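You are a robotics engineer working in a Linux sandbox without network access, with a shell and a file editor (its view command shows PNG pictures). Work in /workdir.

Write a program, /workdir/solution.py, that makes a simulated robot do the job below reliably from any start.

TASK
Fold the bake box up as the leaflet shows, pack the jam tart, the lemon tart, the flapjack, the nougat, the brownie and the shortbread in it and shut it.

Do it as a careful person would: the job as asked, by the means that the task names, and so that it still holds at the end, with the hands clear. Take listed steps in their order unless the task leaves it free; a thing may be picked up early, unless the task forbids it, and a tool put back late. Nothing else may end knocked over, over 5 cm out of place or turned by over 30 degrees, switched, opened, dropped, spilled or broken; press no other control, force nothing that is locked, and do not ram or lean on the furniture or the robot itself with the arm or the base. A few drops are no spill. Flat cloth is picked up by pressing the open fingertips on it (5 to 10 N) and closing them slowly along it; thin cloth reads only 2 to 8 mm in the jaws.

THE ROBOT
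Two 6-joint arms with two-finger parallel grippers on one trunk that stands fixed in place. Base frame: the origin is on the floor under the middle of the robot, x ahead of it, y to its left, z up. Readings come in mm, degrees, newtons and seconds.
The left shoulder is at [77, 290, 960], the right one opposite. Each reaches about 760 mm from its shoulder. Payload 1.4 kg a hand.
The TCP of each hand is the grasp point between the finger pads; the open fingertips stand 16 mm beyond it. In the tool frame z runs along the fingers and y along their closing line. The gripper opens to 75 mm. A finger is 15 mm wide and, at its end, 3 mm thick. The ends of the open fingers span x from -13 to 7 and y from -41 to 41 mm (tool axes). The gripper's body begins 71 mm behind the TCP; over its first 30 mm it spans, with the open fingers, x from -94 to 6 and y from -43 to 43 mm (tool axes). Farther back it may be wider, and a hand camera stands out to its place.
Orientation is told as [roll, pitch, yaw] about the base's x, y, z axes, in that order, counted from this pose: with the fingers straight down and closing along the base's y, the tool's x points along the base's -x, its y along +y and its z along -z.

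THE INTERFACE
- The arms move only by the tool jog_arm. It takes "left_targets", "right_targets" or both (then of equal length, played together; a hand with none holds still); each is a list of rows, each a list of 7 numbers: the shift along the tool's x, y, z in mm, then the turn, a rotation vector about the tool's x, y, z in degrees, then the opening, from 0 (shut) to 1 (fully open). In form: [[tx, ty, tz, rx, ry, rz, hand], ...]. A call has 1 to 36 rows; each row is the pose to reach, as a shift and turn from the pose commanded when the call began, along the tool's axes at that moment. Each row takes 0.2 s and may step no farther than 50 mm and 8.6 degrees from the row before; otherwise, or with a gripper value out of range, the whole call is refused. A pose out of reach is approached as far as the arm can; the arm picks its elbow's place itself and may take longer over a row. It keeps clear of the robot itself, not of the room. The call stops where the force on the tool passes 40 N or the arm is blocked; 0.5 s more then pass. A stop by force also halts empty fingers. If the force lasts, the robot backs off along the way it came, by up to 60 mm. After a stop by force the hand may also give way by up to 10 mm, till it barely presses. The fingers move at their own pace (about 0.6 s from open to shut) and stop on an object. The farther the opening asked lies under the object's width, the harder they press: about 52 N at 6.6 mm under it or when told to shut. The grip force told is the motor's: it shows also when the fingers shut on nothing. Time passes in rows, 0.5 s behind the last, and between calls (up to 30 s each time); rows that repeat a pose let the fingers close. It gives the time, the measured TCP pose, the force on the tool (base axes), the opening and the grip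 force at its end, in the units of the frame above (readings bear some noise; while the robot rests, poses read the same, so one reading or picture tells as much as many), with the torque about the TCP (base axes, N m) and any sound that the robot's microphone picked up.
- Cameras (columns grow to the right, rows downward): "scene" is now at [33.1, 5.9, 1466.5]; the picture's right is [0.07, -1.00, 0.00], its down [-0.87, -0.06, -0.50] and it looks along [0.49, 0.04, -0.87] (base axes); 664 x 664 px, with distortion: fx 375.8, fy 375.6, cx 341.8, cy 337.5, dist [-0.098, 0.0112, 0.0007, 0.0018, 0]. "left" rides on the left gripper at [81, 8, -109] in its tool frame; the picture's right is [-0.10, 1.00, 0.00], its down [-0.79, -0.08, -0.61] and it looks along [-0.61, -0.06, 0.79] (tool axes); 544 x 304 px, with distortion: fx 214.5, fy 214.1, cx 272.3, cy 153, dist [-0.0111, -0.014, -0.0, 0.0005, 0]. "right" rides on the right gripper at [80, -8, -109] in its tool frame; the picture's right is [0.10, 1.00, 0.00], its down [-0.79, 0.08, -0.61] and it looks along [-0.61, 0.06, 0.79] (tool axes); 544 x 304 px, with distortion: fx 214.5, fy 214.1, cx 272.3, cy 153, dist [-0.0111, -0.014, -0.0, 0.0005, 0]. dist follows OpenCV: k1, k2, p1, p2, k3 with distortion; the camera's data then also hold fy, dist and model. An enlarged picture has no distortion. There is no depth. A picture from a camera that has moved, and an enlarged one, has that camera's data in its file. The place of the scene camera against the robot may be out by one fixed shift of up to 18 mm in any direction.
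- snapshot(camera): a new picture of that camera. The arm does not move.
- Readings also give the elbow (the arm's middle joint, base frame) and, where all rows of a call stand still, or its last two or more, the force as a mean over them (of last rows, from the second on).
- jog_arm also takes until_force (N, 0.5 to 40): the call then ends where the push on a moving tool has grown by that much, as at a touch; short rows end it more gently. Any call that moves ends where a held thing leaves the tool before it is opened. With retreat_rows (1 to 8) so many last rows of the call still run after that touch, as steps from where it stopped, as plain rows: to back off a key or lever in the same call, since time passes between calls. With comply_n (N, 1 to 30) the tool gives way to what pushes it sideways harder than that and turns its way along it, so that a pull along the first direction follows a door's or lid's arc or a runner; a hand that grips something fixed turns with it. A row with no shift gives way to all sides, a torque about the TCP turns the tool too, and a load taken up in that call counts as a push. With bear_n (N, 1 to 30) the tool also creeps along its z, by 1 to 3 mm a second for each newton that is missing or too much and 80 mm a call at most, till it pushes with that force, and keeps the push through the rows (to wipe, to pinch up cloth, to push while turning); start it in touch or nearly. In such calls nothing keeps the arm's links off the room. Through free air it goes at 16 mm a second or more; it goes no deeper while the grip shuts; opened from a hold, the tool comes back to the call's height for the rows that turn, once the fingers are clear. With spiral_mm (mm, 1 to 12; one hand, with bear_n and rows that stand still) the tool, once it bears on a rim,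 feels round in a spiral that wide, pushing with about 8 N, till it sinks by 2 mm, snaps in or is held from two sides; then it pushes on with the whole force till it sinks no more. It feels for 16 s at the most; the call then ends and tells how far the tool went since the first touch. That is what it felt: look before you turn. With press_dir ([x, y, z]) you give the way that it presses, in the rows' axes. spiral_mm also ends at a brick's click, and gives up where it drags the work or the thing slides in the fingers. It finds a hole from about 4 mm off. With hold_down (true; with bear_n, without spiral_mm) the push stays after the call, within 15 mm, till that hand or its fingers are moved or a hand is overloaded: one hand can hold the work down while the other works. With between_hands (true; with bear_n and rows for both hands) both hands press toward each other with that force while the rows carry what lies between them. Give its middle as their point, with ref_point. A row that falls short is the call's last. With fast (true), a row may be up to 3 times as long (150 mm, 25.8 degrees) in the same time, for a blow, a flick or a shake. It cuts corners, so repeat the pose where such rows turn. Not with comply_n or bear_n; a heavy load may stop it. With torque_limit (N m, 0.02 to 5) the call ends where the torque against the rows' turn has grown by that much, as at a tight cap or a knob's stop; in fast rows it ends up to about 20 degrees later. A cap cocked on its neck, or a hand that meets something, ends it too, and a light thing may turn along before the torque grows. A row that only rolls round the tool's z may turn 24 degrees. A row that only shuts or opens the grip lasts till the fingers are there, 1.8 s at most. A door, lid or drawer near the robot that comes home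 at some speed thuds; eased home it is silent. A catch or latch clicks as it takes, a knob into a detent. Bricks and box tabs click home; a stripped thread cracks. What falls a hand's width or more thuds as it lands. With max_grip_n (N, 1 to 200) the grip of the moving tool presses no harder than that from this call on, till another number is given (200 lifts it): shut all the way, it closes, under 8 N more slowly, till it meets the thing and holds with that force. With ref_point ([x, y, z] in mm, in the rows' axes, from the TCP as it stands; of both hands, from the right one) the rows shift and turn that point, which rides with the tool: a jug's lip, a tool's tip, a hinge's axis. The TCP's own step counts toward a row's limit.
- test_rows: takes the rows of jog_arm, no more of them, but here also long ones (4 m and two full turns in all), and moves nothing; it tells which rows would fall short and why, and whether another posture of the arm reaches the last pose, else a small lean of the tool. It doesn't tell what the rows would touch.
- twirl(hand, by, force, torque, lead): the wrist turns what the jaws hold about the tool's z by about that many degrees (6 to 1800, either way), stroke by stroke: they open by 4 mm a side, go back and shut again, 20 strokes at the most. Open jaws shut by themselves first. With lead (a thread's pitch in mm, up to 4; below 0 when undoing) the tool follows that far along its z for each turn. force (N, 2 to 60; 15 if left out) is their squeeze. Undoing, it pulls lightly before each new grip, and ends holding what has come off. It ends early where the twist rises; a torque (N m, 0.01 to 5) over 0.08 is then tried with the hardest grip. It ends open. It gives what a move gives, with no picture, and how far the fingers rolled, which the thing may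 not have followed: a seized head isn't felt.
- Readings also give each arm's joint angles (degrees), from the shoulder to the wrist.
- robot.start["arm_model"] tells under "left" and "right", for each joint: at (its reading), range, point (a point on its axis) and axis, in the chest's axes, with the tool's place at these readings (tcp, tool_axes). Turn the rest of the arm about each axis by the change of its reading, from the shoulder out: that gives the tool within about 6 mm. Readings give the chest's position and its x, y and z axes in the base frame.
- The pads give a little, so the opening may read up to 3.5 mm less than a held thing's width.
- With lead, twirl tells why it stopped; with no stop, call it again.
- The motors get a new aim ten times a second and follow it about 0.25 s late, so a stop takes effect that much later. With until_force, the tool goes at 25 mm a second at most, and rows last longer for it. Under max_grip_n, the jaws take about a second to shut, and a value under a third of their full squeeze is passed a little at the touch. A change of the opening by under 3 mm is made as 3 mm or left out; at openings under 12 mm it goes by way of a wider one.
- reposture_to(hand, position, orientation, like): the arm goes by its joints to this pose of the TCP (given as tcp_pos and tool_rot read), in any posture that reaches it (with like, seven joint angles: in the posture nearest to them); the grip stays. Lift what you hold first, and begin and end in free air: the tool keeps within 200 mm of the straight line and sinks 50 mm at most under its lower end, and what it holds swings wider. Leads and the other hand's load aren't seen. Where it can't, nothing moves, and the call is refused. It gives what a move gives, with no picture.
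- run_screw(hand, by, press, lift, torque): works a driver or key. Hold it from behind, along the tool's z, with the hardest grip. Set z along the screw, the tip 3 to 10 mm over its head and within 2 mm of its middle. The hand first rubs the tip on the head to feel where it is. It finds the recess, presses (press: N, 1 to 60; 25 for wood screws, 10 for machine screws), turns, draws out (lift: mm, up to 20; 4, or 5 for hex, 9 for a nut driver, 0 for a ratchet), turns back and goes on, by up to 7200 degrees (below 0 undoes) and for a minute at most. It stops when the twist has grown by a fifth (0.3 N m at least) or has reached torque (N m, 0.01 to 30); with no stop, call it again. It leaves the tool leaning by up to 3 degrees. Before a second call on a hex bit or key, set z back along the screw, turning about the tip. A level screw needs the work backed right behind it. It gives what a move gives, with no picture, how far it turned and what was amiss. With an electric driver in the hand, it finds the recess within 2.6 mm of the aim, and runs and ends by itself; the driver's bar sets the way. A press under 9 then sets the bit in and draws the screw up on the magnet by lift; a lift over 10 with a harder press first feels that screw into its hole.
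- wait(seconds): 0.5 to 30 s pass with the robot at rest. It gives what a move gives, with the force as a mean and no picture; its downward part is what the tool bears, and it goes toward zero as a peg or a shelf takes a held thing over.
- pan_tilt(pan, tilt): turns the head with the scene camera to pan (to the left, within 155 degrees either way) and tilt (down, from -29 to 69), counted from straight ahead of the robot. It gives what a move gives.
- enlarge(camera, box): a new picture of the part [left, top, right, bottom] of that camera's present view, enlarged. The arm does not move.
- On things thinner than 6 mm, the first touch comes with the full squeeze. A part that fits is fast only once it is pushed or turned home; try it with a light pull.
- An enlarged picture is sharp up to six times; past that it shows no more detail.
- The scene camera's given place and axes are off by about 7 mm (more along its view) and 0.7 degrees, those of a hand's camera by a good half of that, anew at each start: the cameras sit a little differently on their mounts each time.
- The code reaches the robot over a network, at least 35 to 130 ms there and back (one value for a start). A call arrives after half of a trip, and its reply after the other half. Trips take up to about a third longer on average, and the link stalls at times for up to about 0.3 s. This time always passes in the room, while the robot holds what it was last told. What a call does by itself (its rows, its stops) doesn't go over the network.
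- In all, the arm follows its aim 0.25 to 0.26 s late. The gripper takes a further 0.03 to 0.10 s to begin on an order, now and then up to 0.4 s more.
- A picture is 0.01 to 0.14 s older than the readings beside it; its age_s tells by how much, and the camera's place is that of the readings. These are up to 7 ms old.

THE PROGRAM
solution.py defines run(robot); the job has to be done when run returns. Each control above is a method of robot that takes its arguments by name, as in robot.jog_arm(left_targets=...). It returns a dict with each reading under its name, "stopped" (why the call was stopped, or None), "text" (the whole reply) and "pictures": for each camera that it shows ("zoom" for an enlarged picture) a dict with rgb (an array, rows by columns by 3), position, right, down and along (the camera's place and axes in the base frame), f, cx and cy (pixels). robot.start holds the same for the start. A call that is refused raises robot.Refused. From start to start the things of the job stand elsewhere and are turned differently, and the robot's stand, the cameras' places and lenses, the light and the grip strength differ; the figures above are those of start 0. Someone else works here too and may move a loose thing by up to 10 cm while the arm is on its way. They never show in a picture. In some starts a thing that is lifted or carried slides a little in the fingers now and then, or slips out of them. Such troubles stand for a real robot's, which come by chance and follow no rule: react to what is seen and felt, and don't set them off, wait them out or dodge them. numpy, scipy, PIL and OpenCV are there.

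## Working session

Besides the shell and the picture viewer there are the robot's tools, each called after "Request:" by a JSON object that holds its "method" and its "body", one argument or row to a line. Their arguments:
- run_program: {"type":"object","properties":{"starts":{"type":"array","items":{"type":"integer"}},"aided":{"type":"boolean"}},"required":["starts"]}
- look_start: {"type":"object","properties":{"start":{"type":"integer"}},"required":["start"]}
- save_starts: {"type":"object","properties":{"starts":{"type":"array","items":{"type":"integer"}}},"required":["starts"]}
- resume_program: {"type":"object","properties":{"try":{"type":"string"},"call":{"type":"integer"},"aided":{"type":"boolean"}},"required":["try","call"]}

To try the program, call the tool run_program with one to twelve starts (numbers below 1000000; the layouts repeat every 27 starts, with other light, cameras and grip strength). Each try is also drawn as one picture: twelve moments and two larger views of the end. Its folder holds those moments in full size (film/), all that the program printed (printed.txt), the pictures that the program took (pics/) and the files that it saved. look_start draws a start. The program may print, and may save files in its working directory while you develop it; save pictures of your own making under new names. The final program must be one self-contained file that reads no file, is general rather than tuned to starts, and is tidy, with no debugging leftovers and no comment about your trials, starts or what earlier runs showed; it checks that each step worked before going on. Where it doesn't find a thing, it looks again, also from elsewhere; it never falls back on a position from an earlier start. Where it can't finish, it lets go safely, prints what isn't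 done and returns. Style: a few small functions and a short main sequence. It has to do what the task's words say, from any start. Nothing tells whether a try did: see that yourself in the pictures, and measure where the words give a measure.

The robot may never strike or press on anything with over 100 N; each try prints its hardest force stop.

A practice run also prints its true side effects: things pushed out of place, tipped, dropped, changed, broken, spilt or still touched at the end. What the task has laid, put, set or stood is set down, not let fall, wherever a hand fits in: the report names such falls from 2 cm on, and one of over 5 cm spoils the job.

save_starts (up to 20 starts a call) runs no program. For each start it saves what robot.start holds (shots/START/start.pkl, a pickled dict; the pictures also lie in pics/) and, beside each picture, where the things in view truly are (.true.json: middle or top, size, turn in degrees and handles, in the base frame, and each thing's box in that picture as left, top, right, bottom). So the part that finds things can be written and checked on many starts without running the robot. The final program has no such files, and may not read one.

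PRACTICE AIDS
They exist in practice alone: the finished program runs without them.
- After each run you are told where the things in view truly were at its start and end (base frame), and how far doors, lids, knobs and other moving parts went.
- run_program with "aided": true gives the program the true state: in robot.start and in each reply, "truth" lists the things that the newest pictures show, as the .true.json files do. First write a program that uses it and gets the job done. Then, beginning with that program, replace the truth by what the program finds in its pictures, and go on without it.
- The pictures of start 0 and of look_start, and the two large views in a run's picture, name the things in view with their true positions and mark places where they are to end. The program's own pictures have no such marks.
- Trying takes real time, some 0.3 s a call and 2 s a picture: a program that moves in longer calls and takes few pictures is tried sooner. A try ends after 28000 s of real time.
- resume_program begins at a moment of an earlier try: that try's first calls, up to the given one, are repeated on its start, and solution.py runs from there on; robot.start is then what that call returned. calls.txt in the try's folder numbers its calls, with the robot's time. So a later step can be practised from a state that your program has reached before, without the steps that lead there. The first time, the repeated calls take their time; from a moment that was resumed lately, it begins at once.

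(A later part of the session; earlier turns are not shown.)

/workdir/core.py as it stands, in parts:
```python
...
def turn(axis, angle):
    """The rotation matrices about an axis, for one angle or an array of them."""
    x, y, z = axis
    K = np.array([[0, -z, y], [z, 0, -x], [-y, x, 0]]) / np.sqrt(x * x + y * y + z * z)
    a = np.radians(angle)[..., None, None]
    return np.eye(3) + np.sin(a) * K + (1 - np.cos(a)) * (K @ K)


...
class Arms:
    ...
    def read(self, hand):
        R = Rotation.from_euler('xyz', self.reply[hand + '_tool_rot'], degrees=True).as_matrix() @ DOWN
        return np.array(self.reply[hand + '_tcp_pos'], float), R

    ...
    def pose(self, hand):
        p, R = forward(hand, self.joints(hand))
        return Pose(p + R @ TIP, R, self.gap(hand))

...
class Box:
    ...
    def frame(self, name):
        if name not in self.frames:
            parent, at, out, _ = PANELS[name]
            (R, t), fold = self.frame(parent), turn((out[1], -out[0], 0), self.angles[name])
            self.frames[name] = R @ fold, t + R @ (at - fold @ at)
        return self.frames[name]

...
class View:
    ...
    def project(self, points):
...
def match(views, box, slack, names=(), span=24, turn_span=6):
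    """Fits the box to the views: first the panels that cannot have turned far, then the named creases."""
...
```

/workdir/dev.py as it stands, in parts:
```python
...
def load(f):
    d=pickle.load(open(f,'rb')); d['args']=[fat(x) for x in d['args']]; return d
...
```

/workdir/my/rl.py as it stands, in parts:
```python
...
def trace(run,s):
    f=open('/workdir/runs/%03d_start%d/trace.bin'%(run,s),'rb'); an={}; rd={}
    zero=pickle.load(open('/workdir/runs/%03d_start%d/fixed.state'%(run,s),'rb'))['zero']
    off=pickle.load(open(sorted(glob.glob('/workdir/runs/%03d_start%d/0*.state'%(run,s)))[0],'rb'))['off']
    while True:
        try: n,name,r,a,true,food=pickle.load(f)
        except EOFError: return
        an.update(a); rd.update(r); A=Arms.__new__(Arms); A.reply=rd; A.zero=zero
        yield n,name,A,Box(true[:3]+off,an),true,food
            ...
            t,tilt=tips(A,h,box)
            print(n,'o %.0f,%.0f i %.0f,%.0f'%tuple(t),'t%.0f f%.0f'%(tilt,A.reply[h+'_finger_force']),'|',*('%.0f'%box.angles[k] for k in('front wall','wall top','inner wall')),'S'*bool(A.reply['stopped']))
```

```bash
cd /workdir; tail -9 runs/072_start33/log.txt | cut -c1-130; sed -i "s|^    zero=pickle.load(open('/workdir/runs/%03d_start%d/fixed.state'%(run,s)|    while not os.path.exists('/workdir/runs/%03d_start%d/fixed.state'%(run,s)): run-=1\n&|" my/rl.py; sed -i "s|,'S'\*bool|,*([np.round(A.reply[h+'_force'])] if len(sys.argv)>7 else []),'S'*bool|" my/rl.py; python3 my/rl.py 72 33 19 41 right 1 f
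```

```text
1170 #37   squeezed 14.6 | BW -3 WT 75 IW 105 LID 5  g 9.0 f 25
1173 #38   dragged 3.0 | BW -0 FW 90 WT 79 IW 102 LID 0  g 12.3 f 15
1177 #39   squeezed 16.6 | BW -6 LID 8 [421 131  -7   2] g 8.7 f 39
    heard: click, click
1180 #40   dragged 2.9 | BW -0 LID 0  g 12.9 f 14
1183 #41   loose | BW -3 IW 99 LID 2  g 30.5 f 0
1183 #41 22:28 == stop () |   
1183 #41 22:28 END cpu 5 {'LS': 89, 'LBE': 88, 'LFE': 90, 'LLW': 0, 'BW': -3, 'FW': 90, 'WT': 80, 'IW': 99, 'RBE': 88, 'LF': 0, 'L
Sun Jan  3 22:28:11 2027
19 o -80,24 i -49,61 t45 f0 | 42 29 2 [ 1. -0. -2.] 
20 o -68,31 i -36,70 t46 f0 | 51 34 3 [-0. -0. -0.] 
21 o -52,39 i -19,79 t47 f0 | 60 40 4 [-0. -1. -1.] 
22 o -39,37 i -5,79 t47 f0 | 66 49 5 [-1. -2.  1.] 
23 o -27,35 i 8,76 t46 f0 | 73 53 6 [-1. -3.  2.] 
24 o -12,28 i 22,69 t46 f0 | 81 60 7 [-2. -2.  3.] 
25 o -10,23 i 27,63 t44 f1 | 83 68 9 [-2. -1.  3.] 
26 o -8,23 i 30,57 t39 f1 | 85 75 10 [-2.  0.  1.] 
27 o -10,22 i 31,52 t33 f1 | 87 80 10 [-4. -4.  4.] 
28 o -11,23 i 31,52 t33 f1 | 87 80 10 [-1. -1.  1.] 
29 o -13,18 i 30,42 t27 f2 | 86 93 13 [-3. -2.  4.] 
30 o -13,19 i 30,42 t27 f1 | 86 93 13 [-2.  0.  3.] 
31 o -12,20 i 30,43 t27 f1 | 86 93 13 [-2.  1.  3.] 
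32 o -12,24 i 29,41 t21 f1 | 86 94 14 [-2. -1.  5.] 
33 o -12,23 i 27,37 t17 f2 | 87 94 22 [-3.  0.  5.] 
34 o -10,21 i 28,31 t13 f2 | 88 98 27 [-6. -2.  4.] 
35 o -8,24 i 27,30 t9 f2 | 88 98 29 [-2.  4.  4.] 
36 o -12,21 i 20,23 t3 f2 | 88 98 46 [-3.  3.  4.] 
37 o -2,15 i 7,15 t-1 f25 | 90 75 105 [-2. -2. -1.] 
38 o -4,4 i 8,2 t-8 f15 | 90 79 102 [-3. -5. 14.] 
39 o -2,17 i 7,17 t-1 f39 | 90 78 103 [-0.  0. -1.] 
40 o -6,4 i 7,2 t-9 f14 | 90 80 101 [ -7. -10.  12.] 
41 o -9,78 i 21,78 t0 f0 | 90 80 99 [-1.  0. -1.] 
```

```bash
cd /workdir; for s in 37 38 81 85 86; do echo "--- $s"; awk '/== shut/{f=1} f' runs/071_start$s/log.txt | grep -v -e ' plan ' -e '==' -e slid -e END| sed 's/^ *[0-9]* //; s/  */ /g; s/\[ /[/g' | cut -c1-100 | head -12 | paste -sd';'; done; for s in 37 85; do echo "--- $s"; awk '/== pack/{f=1} /== shut/{f=0} f' runs/071_start$s/log.txt | grep -v -e ' plan ' -e '==' -e picks | sed 's/^ *[0-9]* #[0-9]* *//; s/  */ /g; s/\[ /[/g; s/ | *$//' | cut -c1-110 | paste -sd';'; done
```

```text
--- 37
#848 s68 0.83 [-1 1 -1] | ;#857 swung | LBE 90 LID 54 BW 90 ;#863 held | LID 64 ;#869 tucked | LID 61 LF 95 ;#876 lowered | LID 78 LF 111 [370 49 -7 0] ;#878 out | LID 93 LF 88 ;#888 s69 0.79 [1 8 -1] BW=94 !LID=85 | LID 95 LF 85 BW 88 ;#889 end | 
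--- 38
#992 s83 0.86 [0 1 0] | ;#1001 swung | LBE 90 LID 54 BW 90 [404 158 9 0] ;#1007 held | LID 62 ;#1013 tucked | LID 56 LF 86 ;#1020 lowered | LID 92 [405 155 9 0] ;#1022 out | ;#1032 s84 0.82 [0 6 0] BW=93 !LID=87 !RBE=83 | LID 95 BW 88 LF 84 ;#1033 end | 
--- 81
#878 swung | LBE 90 BW 90 LID 57 ;#884 held | LID 68 ;#890 tucked | LID 64 LF 92 ;#897 lowered | BW 87 LID 89 LF 90 [356 142 -7 0] ;#899 out | LID 94 LF 85 ;#909 s64 0.83 [2 7 0] !BW=105 !LID=76 !RBE=82 | WT 81 ;#910 end | 
--- 85
#878 s67 0.81 [0 2 0] | ;#887 swung | LID 55 BW 90 ;#893 held | LID 66 ;#899 tucked | LID 62 LF 90 ;#906 lowered | LID 85 LF 100 [376 47 -6 0] ;#908 out | LBE 92 LID 92 LF 88 ;#918 s68 0.81 [1 6 0] BW=94 !LID=85 | LBE 89 LID 94 BW 88 LF 85 ;#919 end | 
--- 86
#1079 check89 0.69 | ;#1086 swung | LID 55 BW 90 [391 85 -1 0] ;#1092 held | LID 68 RBE 90 ;#1098 tucked | LID 64 LF 97 ;#1105 lowered | LID 79 BW 88 LF 114 [401 77 -3 0] ;#1107 out | LID 84 LF 92 ;#1117 s90 0.81 [0 8 0] BW=93 !LID=88 RBE=83 | LLW 89 LID 95 LF 84 ;#1118 end | 
--- 37
food52 sh[1 3 -1] no[1 3 -3] le[3 1 0] ja[2 0 0] br[-1 3 1] fl[-1 2 0];slid | [367 34 -37 1] g 2.7 f 10;s53 0.89 [0 2 0];food54 ja[-7 -3 0];felt -1.7;took jam tart 0 15 | g 36.3 f 4;put | g 36.1 f 4;food55 sh[1 3 -1] no[1 3 2] le[3 1 0] ja[1 2 0] br[-1 3 1] fl[-1 2 0];food56 le[6 91 0];TROUBLE the lemon tart is not where it was;s57 0.89 [0 2 0];food58 sh[1 3 -1] ja[1 2 0] no[1 3 -3] br[-1 3 1] fl[-1 2 0] le[3 1 0];food59 le[-12 -5 0];felt -1.6;took lemon tart 0 15 | g 35.4 f 5;put | g 35.4 f 6;food60 sh[1 2 4] ja[1 2 0] no[1 3 -3] le[2 3 0] br[-1 3 1] fl[-1 2 0];food61 fl[-12 0 0];felt -1.4;took flapjack 180 10 | g 30.0 f 8;put | g 30.0 f 8;food62 le[2 3 0] sh[1 2 4] ja[1 2 0] no[1 3 -3] br[-1 3 1] fl[-1 2 -2];food63 no[-5 -12 -3];felt 7.0;took nougat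 180 40 | g 22.7 f 8;put | g 23.1 f 7;food64 le[2 3 0] sh[0 1 4] ja[1 2 0] fl[-1 2 -2] br[-1 2 1] no[11 -3 2];food65 br[-12 -2 6];felt -2.0;took brownie 270 10 | g 32.5 f 6;put | g 32.5 f 6;food66 le[2 3 0] sh[0 1 4] ja[1 2 0] fl[-2 -2 88] no[10 -1 2] br[-2 2 -2];food67 sh[-3 -11 -1];felt 7.0;took shortbread 180 30 | g 25.5 f 3;put | g 25.5 f 3
--- 85
food54 sh[2 2 1] no[3 2 4] ja[5 -1 0] le[6 0 0] br[2 1 -87] fl[3 2 2];slid | BW 21 [374 15 -34 0] g 2.7 f 10;s55 0.85 [1 1 -1];food56 ja[2 1 0];felt -1.5;took jam tart 0 10 | g 35.9 f 4;put | g 35.9 f 4;food57 sh[2 2 1] no[3 1 -1] le[6 0 0] br[2 1 -87] fl[3 2 2] ja[3 1 0];food58 le[9 3 0];felt -0.6;took lemon tart 0 15 | g 35.9 f 5;put | g 35.9 f 5;food59 sh[2 2 1] no[3 1 -1] ja[3 3 0] br[2 1 -87] fl[3 0 2] le[4 2 0];food60 fl[4 0 2];felt -1.9;took flapjack 0 10 | g 30.8 f 5;put | g 30.8 f 5;food61 sh[2 2 1] no[3 1 -1] le[4 2 0] br[2 1 -87] ja[3 1 0] fl[1 2 0];food62 no[4 2 4];felt -1.5;took nougat 0 15 | g 26.5 f 3;put | g 26.5 f 4;food63 sh[2 2 1] le[4 2 0] br[2 1 -87] ja[-2 3 0] fl[1 2 0];food64 br[2 -11 -87];felt 7.0;took brownie 180 35 | g 32.8 f 4;put | g 32.8 f 5;food65 sh[4 1 1] le[4 2 0] ja[3 3 0] fl[1 2 0] br[1 1 -90] no[-29 -38 -1];food66 sh[4 1 1];felt -0.8;took shortbread 0 15 | g 23.0 f 7;put | g 23.4 f 7
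```

```bash
cd /workdir; cat > my/pk.py <<'EOF'
from rl import *
run=int(sys.argv[1])
for s in map(int,sys.argv[2:]):
    L=open('/workdir/runs/%03d_start%d/log.txt'%(run,s)).read().split('\n'); ev={}; plan=None
    for l in L:
        m=re.match(r' *\d+ #(\d+) +(\d\d:\d\d )?(.*?) \|',l)
        if not m: continue
        n,t=int(m[1]),m[3]
        if t.startswith('== pack'): name=t.split("'")[1]
        elif t.startswith('plan') and '->' not in t: plan=t.split(' ',2)[2].replace(' None','')
        elif t.startswith('food') and t.count('[')==1: look=t.split('[')[1][:-1].split()
        elif t.startswith('felt'): felt=t[5:]
        elif t.startswith('took'): ev[n]=('took',name,plan,t.split()[-2:],felt,look)
        elif t.startswith('put'): ev[n]=('put',name,plan); ev[n+1]=('left',name,plan)
    print('---',s)
    for n,kind,A,box,true,food in trace(run,s):
        if n not in ev: continue
        e=ev[n]; h=e[2].split()[0]; P=A.pose(h); f=food.get(e[1]); pad=P.p+P.R@PAD; R,t=box.frame('base'); off=np.r_[box.place[:2]-true[:2],0]
        if e[0]=='took': print(e[1][:2],h[0],'pick',*e[3],'felt',e[4],'look',','.join(e[5][:2]),'g%.0f f%.0f'%(A.gap(h),A.reply[h+'_finger_force']),'off','?' if f is None else '%.0f,%.0f,%.0f'%tuple(pad-f[:3]-off),end=' | ')
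        if e[0]=='put': print(e[2].split(' ',1)[1],'pad %.0f,%.0f,%.0f'%tuple((pad-t)@R),end=' ')
        if e[0]=='left': print('at','?' if f is None else '%.0f,%.0f,%.0f y%.0f'%(*((f[:3]+off-t)@R),(f[3]-true[2]+45)%180-45))
EOF
cd my; python3 pk.py 71 37 38 53 81 85 86
```

```text
--- 37
ja r pick 0 15 felt -1.7 look -7,-3 g36 f4 off -6,-2,-0 | (180, 15) pad -51,30,13 at -44,26,10 y110
le r pick 0 15 felt -1.6 look -12,-5 g35 f5 off -11,-2,0 | (0, 15) pad 46,29,12 at 53,29,10 y101
fl r pick 180 10 felt -1.4 look -12,0 g30 f8 off -12,2,1 | (180, 10) pad -51,-26,15 at -49,-30,11 y-1
no l pick 180 40 felt 7.0 look -5,-12 g23 f8 off -3,-10,10 | (0, 15) pad 4,31,21 at -2,33,19 y0
br r pick 270 10 felt -2.0 look -12,-2 g32 f6 off -10,-1,0 | (0, 10) pad 46,-25,13 at 54,-26,12 y89
sh l pick 180 30 felt 7.0 look -3,-11 g26 f3 off -3,-10,10 | (0, 15) pad 0,-23,20 at -6,-20,19 y0
--- 38
ja l pick 330 40 felt 7.0 look 18,-11 g36 f4 off 14,-10,10 | (90, 15) pad -48,31,15 at -48,13,10 y-42
le l pick 330 30 felt 7.0 look 22,-11 g32 f6 off 22,-15,10 | (0, 15) pad 50,30,14 at 25,30,10 y36
fl r pick 0 15 felt -3.3 look -6,-1 g32 f3 off -6,-0,-1 | (90, 15) pad -38,-35,14 at -35,-36,11 y91
no r pick 0 20 felt -3.2 look -11,-3 g27 f3 off -11,-1,-1 | (90, 20) pad 4,-16,14 at 6,-12,12 y91
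br r pick 270 25 felt -4.4 look -8,-2 g32 f5 off -7,-2,-2 | (90, 25) pad 49,-24,16 at 49,-23,12 y89
sh r pick 0 30 felt -1.6 look -14,-2 g25 f3 off -13,-2,-1 | (90, 30) pad -18,41,14 at -15,48,10 y90
--- 53
ja l pick 195 40 felt 7.0 look -11,-6 g35 f5 off -12,-3,11 | (180, 35) pad -51,29,16 at -43,27,10 y-16
le l pick 300 20 felt 6.9 look -2,-12 g35 f5 off 1,-11,9 | (0, 15) pad 47,29,14 at 38,28,10 y51
fl l pick 270 15 felt 5.5 look -3,-9 g36 f6 off -5,-10,7 | (180, 10) pad -49,-29,13 at -43,-31,11 y90
no l pick 90 15 felt 3.5 look -5,-7 g34 f5 off -4,-9,7 | (0, 15) pad 4,-2,14 at -3,-1,12 y90
br l pick 180 10 felt 1.6 look -3,-5 g33 f5 off -3,-8,6 | (0, 10) pad 48,-29,14 at 40,-29,12 y90
sh l pick 0 0 felt 7.0 look 12,26 g0 f0 off 14,16,14 | sh l pick 180 5 felt 7.0 look 11,25 g0 f0 off 12,8,14 | sh l pick 270 0 felt 1.8 look 21,5 g0 f9 off 32,6,7 | --- 81
ja l pick 315 30 felt 6.9 look 10,-11 g36 f5 off 11,-11,11 | (270, 15) pad -50,30,15 at -52,41,10 y79
le l pick 300 40 felt 7.0 look 15,-15 g36 f4 off 11,-13,8 | (0, 15) pad 48,31,14 at 35,31,10 y-6
fl l pick 180 30 felt 6.0 look 9,-8 g30 f6 off 9,-11,11 | (270, 15) pad -49,-26,17 at -53,-15,11 y90
no r pick 180 25 felt -0.4 look 3,-2 g26 f4 off 3,-4,2 | (90, 25) pad -6,35,16 at -6,30,12 y89
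br l pick 180 30 felt 4.4 look 7,-8 g33 f4 off 8,-8,7 | (0, 10) pad 48,-24,18 at 38,-24,12 y0
sh r pick 180 15 felt 0.1 look 2,1 g24 f4 off 1,1,1 | (90, 15) pad -9,-22,13 at -7,-22,10 y90
--- 85
ja r pick 0 10 felt -1.5 look 2,1 g36 f4 off 3,1,-1 | (180, 10) pad -50,30,12 at -55,29,10 y25
le r pick 0 15 felt -0.6 look 9,3 g36 f5 off 10,2,2 | (0, 15) pad 48,29,13 at 43,25,10 y12
fl r pick 0 10 felt -1.9 look 4,0 g31 f5 off 6,-1,2 | (180, 10) pad -51,-26,13 at -52,-27,11 y-1
no r pick 0 15 felt -1.5 look 4,2 g26 f3 off 5,2,1 | (0, 15) pad -1,31,14 at -2,28,12 y0
br l pick 180 35 felt 7.0 look 2,-11 g33 f4 off 1,-9,8 | (0, 10) pad 49,-25,18 at 40,-24,12 y89
sh r pick 0 15 felt -0.8 look 4,1 g23 f7 off 5,2,1 | (0, 15) pad -1,25,28 at -2,24,30 y-1
--- 86
ja l pick 330 40 felt 6.4 look 4,-6 g35 f4 off 1,-1,5 | (0, -5) pad -49,26,19 at -68,28,10 y-4
le r pick 0 35 felt -0.4 look -6,-4 g35 f5 off -5,-3,2 | (0, 35) pad 48,36,18 at 49,30,10 y-29
fl l pick 180 35 felt 5.0 look 2,-2 g30 f6 off 3,-2,11 | (0, 10) pad -49,-29,23 at -59,-30,11 y-2
no r pick 180 30 felt -0.2 look -13,-4 g24 f8 off -12,-2,3 | (0, 30) pad 1,29,18 at 9,24,12 y0
br l pick 180 35 felt 3.9 look 0,-3 g34 f3 off -0,-2,5 | (0, 25) pad 48,-33,16 at 48,-32,12 y-2
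sh r pick 270 40 felt 0.2 look -7,-4 g37 f7 off -7,-6,5 | (0, 30) pad 0,-28,21 at 5,-32,10 y88
```

```bash
cd /workdir; cat > my/pk2.py <<'EOF'
from rl import *
def show(run,s,which):
    ims=[]
    off=pickle.load(open(sorted(glob.glob('/workdir/runs/%03d_start%d/0*.state'%(run,s)))[0],'rb'))['off']
    x=pickle.load(open('/workdir/runs/%03d_start%d/fixed.state'%(run,s),'rb')); print(s,'off',off,*[(x['zero'][h],x['mounts'][h][:3]) for h in HANDS])
    for f in sorted(glob.glob('/workdir/runs/%03d_start%d/*food.pkl'%(run,s))):
        d=load(f); v,found,_=d['args']
        if len(found)!=1 or list(found)[0][:2] not in which: continue
        im=np.ascontiguousarray(v.picture['rgb'][...,::-1])
        for n,p in d['food'].items():
            L,W,H=FOOD[n][:3]; c=np.array([(-L,-W,H),(L,-W,H),(L,W,H),(-L,W,H)])/2@turn(UP,p[3]).T+p[:3]+[*off[:2],0]
            cv2.polylines(im,[v.project(c).astype('i4')],True,(0,255,0),1)
        ims.append(im); which=which.replace(list(found)[0][:2],'')
    return ims
ims=show(71,38,'le fl')+show(71,53,'fl sh')+show(71,86,'ja fl')
cv2.imwrite('v.jpg',np.vstack([np.hstack(ims[i:i+2]) for i in range(0,6,2)]))
EOF
cd my; python3 pk2.py
```

```text
38 off [-1.5 -0.7 -1. ] (array([ 1. , -0.6,  0.7, -0.5, -2.6,  1.9]), array([ 6. , -2.7, -1.4])) (array([-1.2,  0.7,  0.2,  1.1,  2.2, -0.8]), array([-0.5, -0.9,  1.1]))
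53 off [ 2.5 -0.7  0.4] (array([-0.2, -0.2,  0.1, -0.4,  0.3,  0.1]), array([0.3, 0.3, 2.7])) (array([ 1.7,  0.3, -0.1, -2.4, -3.1, -1. ]), array([-8.8,  0.7, 10.2]))
86 off [ 8.3 -1.5 -0.8] (array([-1. , -0.1, -0.1, -2. ,  1.6,  2.2]), array([-4.2, -2.7,  8.9])) (array([-1.7,  0.7, -0.5,  0.9,  2.1,  0.7]), array([-2. ,  4.1, -3.2]))
```

View /workdir/my/v.jpg

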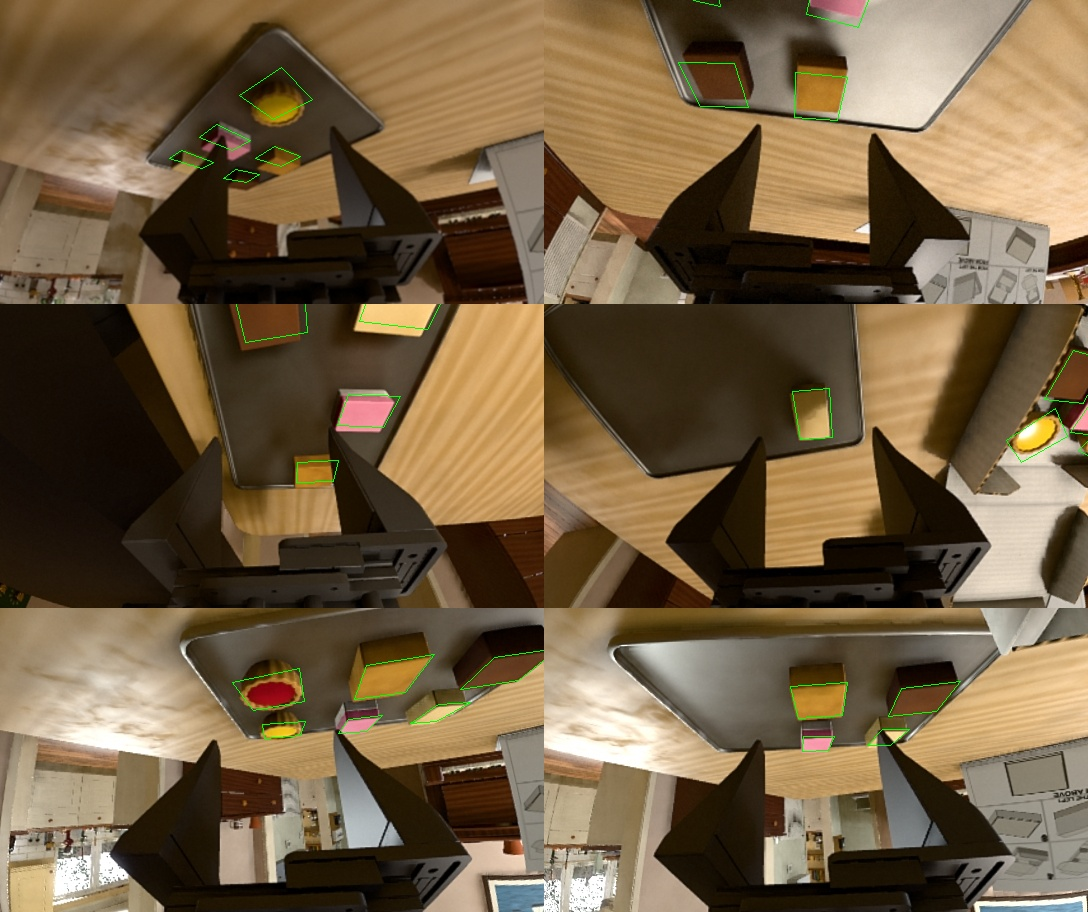

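```bash
cd /workdir; f(){ awk "/$2/{f=1} /swung/{f=0} f" runs/071_start$1/log.txt | grep -v -e '==' -e picks -e felt | sed 's/^ *[0-9]* #//; s/  */ /g; s/\[ /[/g; s/ | *$//; s/\b[a-z][a-z]\[-\?[0-6] -\?[0-6] -\?[0-9]*\]//g' | cut -c1-70 | paste -sd';'; }; f 86 "pack ..nougat"; f 53 "pack ..short" | cut -c1-500; grep -h 'food.*\[.*\[' runs/071*/log.txt | grep -o '[a-z][a-z]\[ *-\?[0-9]\+ \+-\?[0-9]\+' | tr -d '[' | sed 's/^\(..\)/\1 /' | awk '$2*$2+$3*$3>100' | sort | uniq -c | paste -sd';' | tr -s ' '; cat > my/pk3.py <<'EOF'
from rl import *
last=None
for n,kind,A,box,true,food in trace(71,86):
    if 'nougat' in food and n>900:
        R,t=Box(true[:3]).frame('base'); p=np.r_[(food['nougat'][:3]-t)@R,food['nougat'][3]-true[2]]
        if abs(p[0])<90 and abs(p[1])<80 and (last is None or np.abs(p-last).max()>1.5): print(n,p.round(),end=';'); last=p
EOF
cd my; python3 pk3.py
```

```text
1027 food81      ;1027 plan 25 right (0, 30) None;1030 food82 no[-13 -4 -2];1036 took nougat 180 30 | g 24.1 f 8;1038 check83 0.65;1041 put | g 21.9 f 11;1044 food84      ;1044 plan 19 left (0, 25) None;1047 food85 ;1053 took brownie 180 35 | g 33.7 f 3;1058 put | g 33.7 f 3;1061 food86      ;1061 plan 23 right (0, 30) None;1064 food87 sh[-7 -4 0];1070 took shortbread 270 40 | g 36.6 f 7;1072 check88 0.61;1075 put | g 36.6 f 6;1077 plan 21 left (1, -10, 0) (-1, 0, 0);1079 check89 0.69
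871 food66      ;871 plan 25 left (90, 0) None;874 food67 sh[12 26 10];880 took shortbread 0 0 | g 0.4 f 0;880 TROUBLE the shortbread is not in the fingers;887 s68 0.88 [0 1 0];888 food69      ;888 plan 23 left (90, 5) None;891 food70 sh[11 25 9];897 took shortbread 180 5 | g 0.4 f 0;897 TROUBLE the shortbread is not in the fingers;904 s71 0.88 [0 1 0];905 food72     ;905 plan 25 left (0, 0) None;908 food73 sh[21 5 -61];914 took shortbread 270 0 | g 0.0 f 9;914 TROUBLE the shortbread is not in t
 1 fl 12 -4; 1 ja -9 -5; 1 no -29 -38; 1 no 10 -1; 1 no 11 -3; 1 sh 10 -1
1037 [ 7. 26. 67. -2.];1039 [ 6. 24. 58. -2.];1040 [ 6. 23. 27. -2.];1041 [10. 29. 12. -2.];1042 [ 9. 24. 12.  0.];1101 [ 8. 23. 12.  0.];
```

```bash
cd /workdir; ls; wc -l src/*; cat solution.py; cat dev.py; cat mk.sh
```

```text
__pycache__
core.py
dev.py
lg.sh
lib.py
mk.sh
mont.py
my
pics
runs
shots
solution.py
src
start0
vis.py
  286 src/a_arm.py
   97 src/b_box.py
  287 src/c_see.py
   69 src/c_seefood.py
  134 src/c_view.py
  171 src/d_plan.py
  265 src/e_fold.py
  101 src/f_pack.py
   90 src/g_shut.py
  201 src/h_job.py
 1701 total
import sys; sys.path.insert(0,'/workdir')
import dev, core
from core import *
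core.TRIES=1
def run(robot): dev.resume(robot,[71],steps=lambda job:[(roll_front,),(dev.stop,)])
import os; os.environ['OMP_NUM_THREADS']=os.environ['OPENBLAS_NUM_THREADS']='1'
import core
from core import *
import pickle,glob,time,traceback
cv2.setNumThreads(1)
np.set_printoptions(precision=1, suppress=True, linewidth=200)
def truth(r): return {t['name']: t for t in r.get('truth', [])}
def tangles(r): return {n[9:]: t['now'] for n, t in truth(r).items() if 'now' in t}
SHORT={n:''.join(w[0] for w in n.split()).upper() for n in PANELS}; SHORT['lid']='LID'
class D: job=None; last={}; place=None; n=0; angles={}; true=None; food={}; log=None; calls=0; help=False; off=None; trace=None; step=0
def out(*a): print(*a,file=D.log,flush=True)
def note(tag,h=None):
    A=D.job.arms; an=D.angles
    ch=' '.join('%s %.0f'%(SHORT[n],a) for n,a in an.items() if abs(a-D.last.get(n,0))>1.5)
    D.last.update({n:a for n,a in an.items() if abs(a-D.last.get(n,0))>1.5})
    pl=''
    if D.true is not None and (D.place is None or np.abs(D.true-D.place).max()>2.5): D.place=D.true; pl=str(D.true.round().astype(int))
    out('%3.0f #%d'%(A.reply['time_s'],D.calls)+(time.strftime(' %H:%M') if tag[:2] in('==','EN') else ''),tag,'|',ch,pl,'' if h is None else 'g %.1f f %.0f'%(A.gap(h),A.reply[h+'_finger_force']))
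    if tag.startswith('==') and D.job.box: save_state(tag)
def save_state(tag):
    j=D.job; c=j.cameras
    if not os.path.exists('fixed.state'): pickle.dump(dict(zero=j.arms.zero,mounts=c.mounts,trims=c.trims,parked={k:slim(v) for k,v in c.parked.items()},table=j.table),open('fixed.state','wb'))
    pickle.dump(dict(tag=tag,time=j.arms.reply['time_s'],clicks=j.arms.clicks,off=D.off,job={k:v for k,v in vars(j).items() if k not in('robot','arms','cameras','table')}),open('%04d_%.1f.state'%(D.calls,j.arms.reply['time_s']),'wb'))
def slim(x):
    if isinstance(x,list): return [slim(y) for y in x]
    if not isinstance(x,View): return x
    return dict(picture=dict(x.picture),eye=x.eye,axes=x.axes,mask=np.packbits(np.isnan(x.white)),tool=(x.in_tool.eye,x.in_tool.axes) if hasattr(x,'in_tool') else None)
def fat(x):
    if isinstance(x,list): return [fat(y) for y in x]
    if isinstance(x,Box): return Box(x.place,x.angles)
    if not (isinstance(x,dict) and 'picture' in x): return x
    v=View(x['picture']); v.eye,v.axes=x['eye'],x['axes']; v.white[np.unpackbits(x['mask'])[:v.white.size].reshape(v.white.shape)>0]=np.nan
    if x['tool']: v.in_tool=copy.copy(v); v.in_tool.eye,v.in_tool.axes=x['tool']
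    return v
def load(f):
    d=pickle.load(open(f,'rb')); d['args']=[fat(x) for x in d['args']]; return d
def keep(kind,*args):
    A=D.job.arms
    if kind=='check' and args[2]>.7: return
    pickle.dump(dict(args=[slim(x) for x in args],true=D.true,angles=dict(D.angles),food=dict(D.food),locked=list(D.job.locked),work=D.job.creases_at_work),open('%03d_%s.pkl'%(D.n,kind),'wb'))
    if kind in('align','survey'):
        views,_,seen,box,names=args; true=Box(box.place,D.angles); e=box.place-(0 if D.true is None else D.true[:3])
        if kind=='align' and D.true is not None: D.off=args[1].place-D.true[:3]
        bad=[n for n in PANELS if D.angles and abs(box.bend(n)-true.bend(n))>7 and n not in D.job.locked]
        note('  %s%d %.2f %s %s'%(kind[0],D.n,agreement(seen,box),(e-(0 if D.off is None else D.off)).round().astype(int),' '.join('%s%s=%.0f'%('!'*(n in bad),SHORT[n],box.angles[n]) for n in PANELS if n in names or n in bad)))
    if kind=='check': note('  check%d %.2f'%(D.n,args[2]))
    if kind=='food':
        note('  food%d '%D.n+' '.join('%s%s'%(n[:2],np.r_[s[:2]-D.food[n][:2]-(0 if D.off is None else D.off[:2]),0 if 'tart' in n else (s[3]-D.food[n][3]+90)%180-90].round().astype(int) if n in D.food else s.astype(int)) for n,s in args[1].items()))
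    D.n+=1
core.note=note; core.keep=keep
plain_survey=Job.survey
def survey(self):
    if not (D.help and D.angles): return plain_survey(self)
    try: plain_survey(self)
    except Trouble as t:
        if 'seen' not in str(t): raise
    true=Box(D.true[:3]+D.off,D.angles)
    bad=[n for n in PANELS if abs(self.box.angles[n]-true.angles[n])>7 and n not in self.locked]
    self.box=self.box.but({n:true.angles[n] for n in bad},true.place if np.abs((self.box.place-true.place+180)%360-180).max()>8 else None)
Job.survey=survey
def hear(r,name='',kw={}):
    D.angles.update(tangles(r)); t=truth(r); b=t.get('bake box')
    if b: D.true=np.array([*b['centre'][:2],b['yaw'],b['tilt']])
    D.food.update({n:np.array([*x['centre'],x['yaw']]) for n,x in t.items() if n in FOOD})
    pickle.dump((D.calls,name,{k:v for k,v in r.items() if k.split('_')[0] in('left','right','time','stopped')},tangles(r),D.true,{n:D.food[n] for n in t if n in FOOD}),D.trace); D.trace.flush()
    for l in r.get('text','').split('\n'):
        if any(w in l for w in ('sound','hear','click','thud')): out('   ',l[:150])
    return r
def listen(robot):
    for name in ('jog_arm','snapshot','wait','enlarge','reposture_to','pan_tilt'):
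        def wrapped(f=getattr(robot,name),name=name,**kw):
            D.calls+=1; return hear(f(**kw),name,kw)
        setattr(robot,name,wrapped)
def begin(robot):
    D.log=open('log.txt','w'); D.trace=open('trace.bin','wb'); listen(robot); hear(robot.start); D.t0=robot.start.get('time_s')
    if 'left_tcp_pos' not in robot.start: robot.start=robot.wait(seconds=.5)
    job=D.job=Job(robot); core.zoom=zoom
    return job
def restore(job,f):
    s=pickle.load(open(f,'rb')); x=pickle.load(open(os.path.dirname(f)+'/fixed.state','rb')); c=job.cameras
    job.arms.zero,c.mounts,c.trims,c.parked,job.table=x['zero'],x['mounts'],x['trims'],{k:fat(v) for k,v in x['parked'].items()},x['table']
    vars(job).update(s['job']); job.box=fat(job.box); job.arms.clicks=s['clicks']; D.off=s['off']; job.arms.lose_track(); out('restored',f,s['tag'])
def zoom(job,tag='',cameras=('scene',)):
    for c in cameras: job.cameras.enlarged(c,np.vstack([job.box.at(u,v,h) for u in(-130,130) for v in(-140,140) for h in(0,150)]))
    note('  '+tag)
def guarded(f,*a):
    try: f(*a)
    except Exception: out(traceback.format_exc()); print('CRASH',traceback.format_exc().split(chr(10))[-2])
    note('END cpu %.0f %s'%(time.process_time(),{SHORT[n]:round(a) for n,a in D.angles.items()}))
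def run(robot,help=False,steps=None):
    job=begin(robot); core.Job=lambda r:job; D.help=help
    if steps: core.steps=steps
    guarded(core.run,robot)
def resume(robot,runs,first=None,help=True,steps=None):
    """finds the saved state with this time and pose and goes on from its step"""
    job=begin(robot); core.Job=lambda r:job; D.help=help
    fs=[f for r in runs for f in glob.glob('/workdir/runs/%03d_*/*_*.state'%r) if abs(float(f.split('_')[-1][:-6])-D.t0)<25]
    def far(f):
        s=pickle.load(open(f,'rb')); return abs(s['time']-D.t0)+(0 if D.true is None else np.abs(s['job']['box'].place-s['off']-D.true[:3]).sum())
    f=min(fs,key=far); restore(job,f); tag=first or pickle.load(open(f,'rb'))['tag']; out(time.ctime()); plain=core.steps
    core.steps=steps or (lambda job: itertools.dropwhile(lambda s: not tag.startswith('== %s %s'%(s[0].__name__,str(tuple(s[1:2]))[:-2])),plain(job)))
    guarded(core.run,robot); out(time.ctime())
def stop(job): pass
#!/bin/bash
cd /workdir; cat src/[a-y]_*.py > core.py
```

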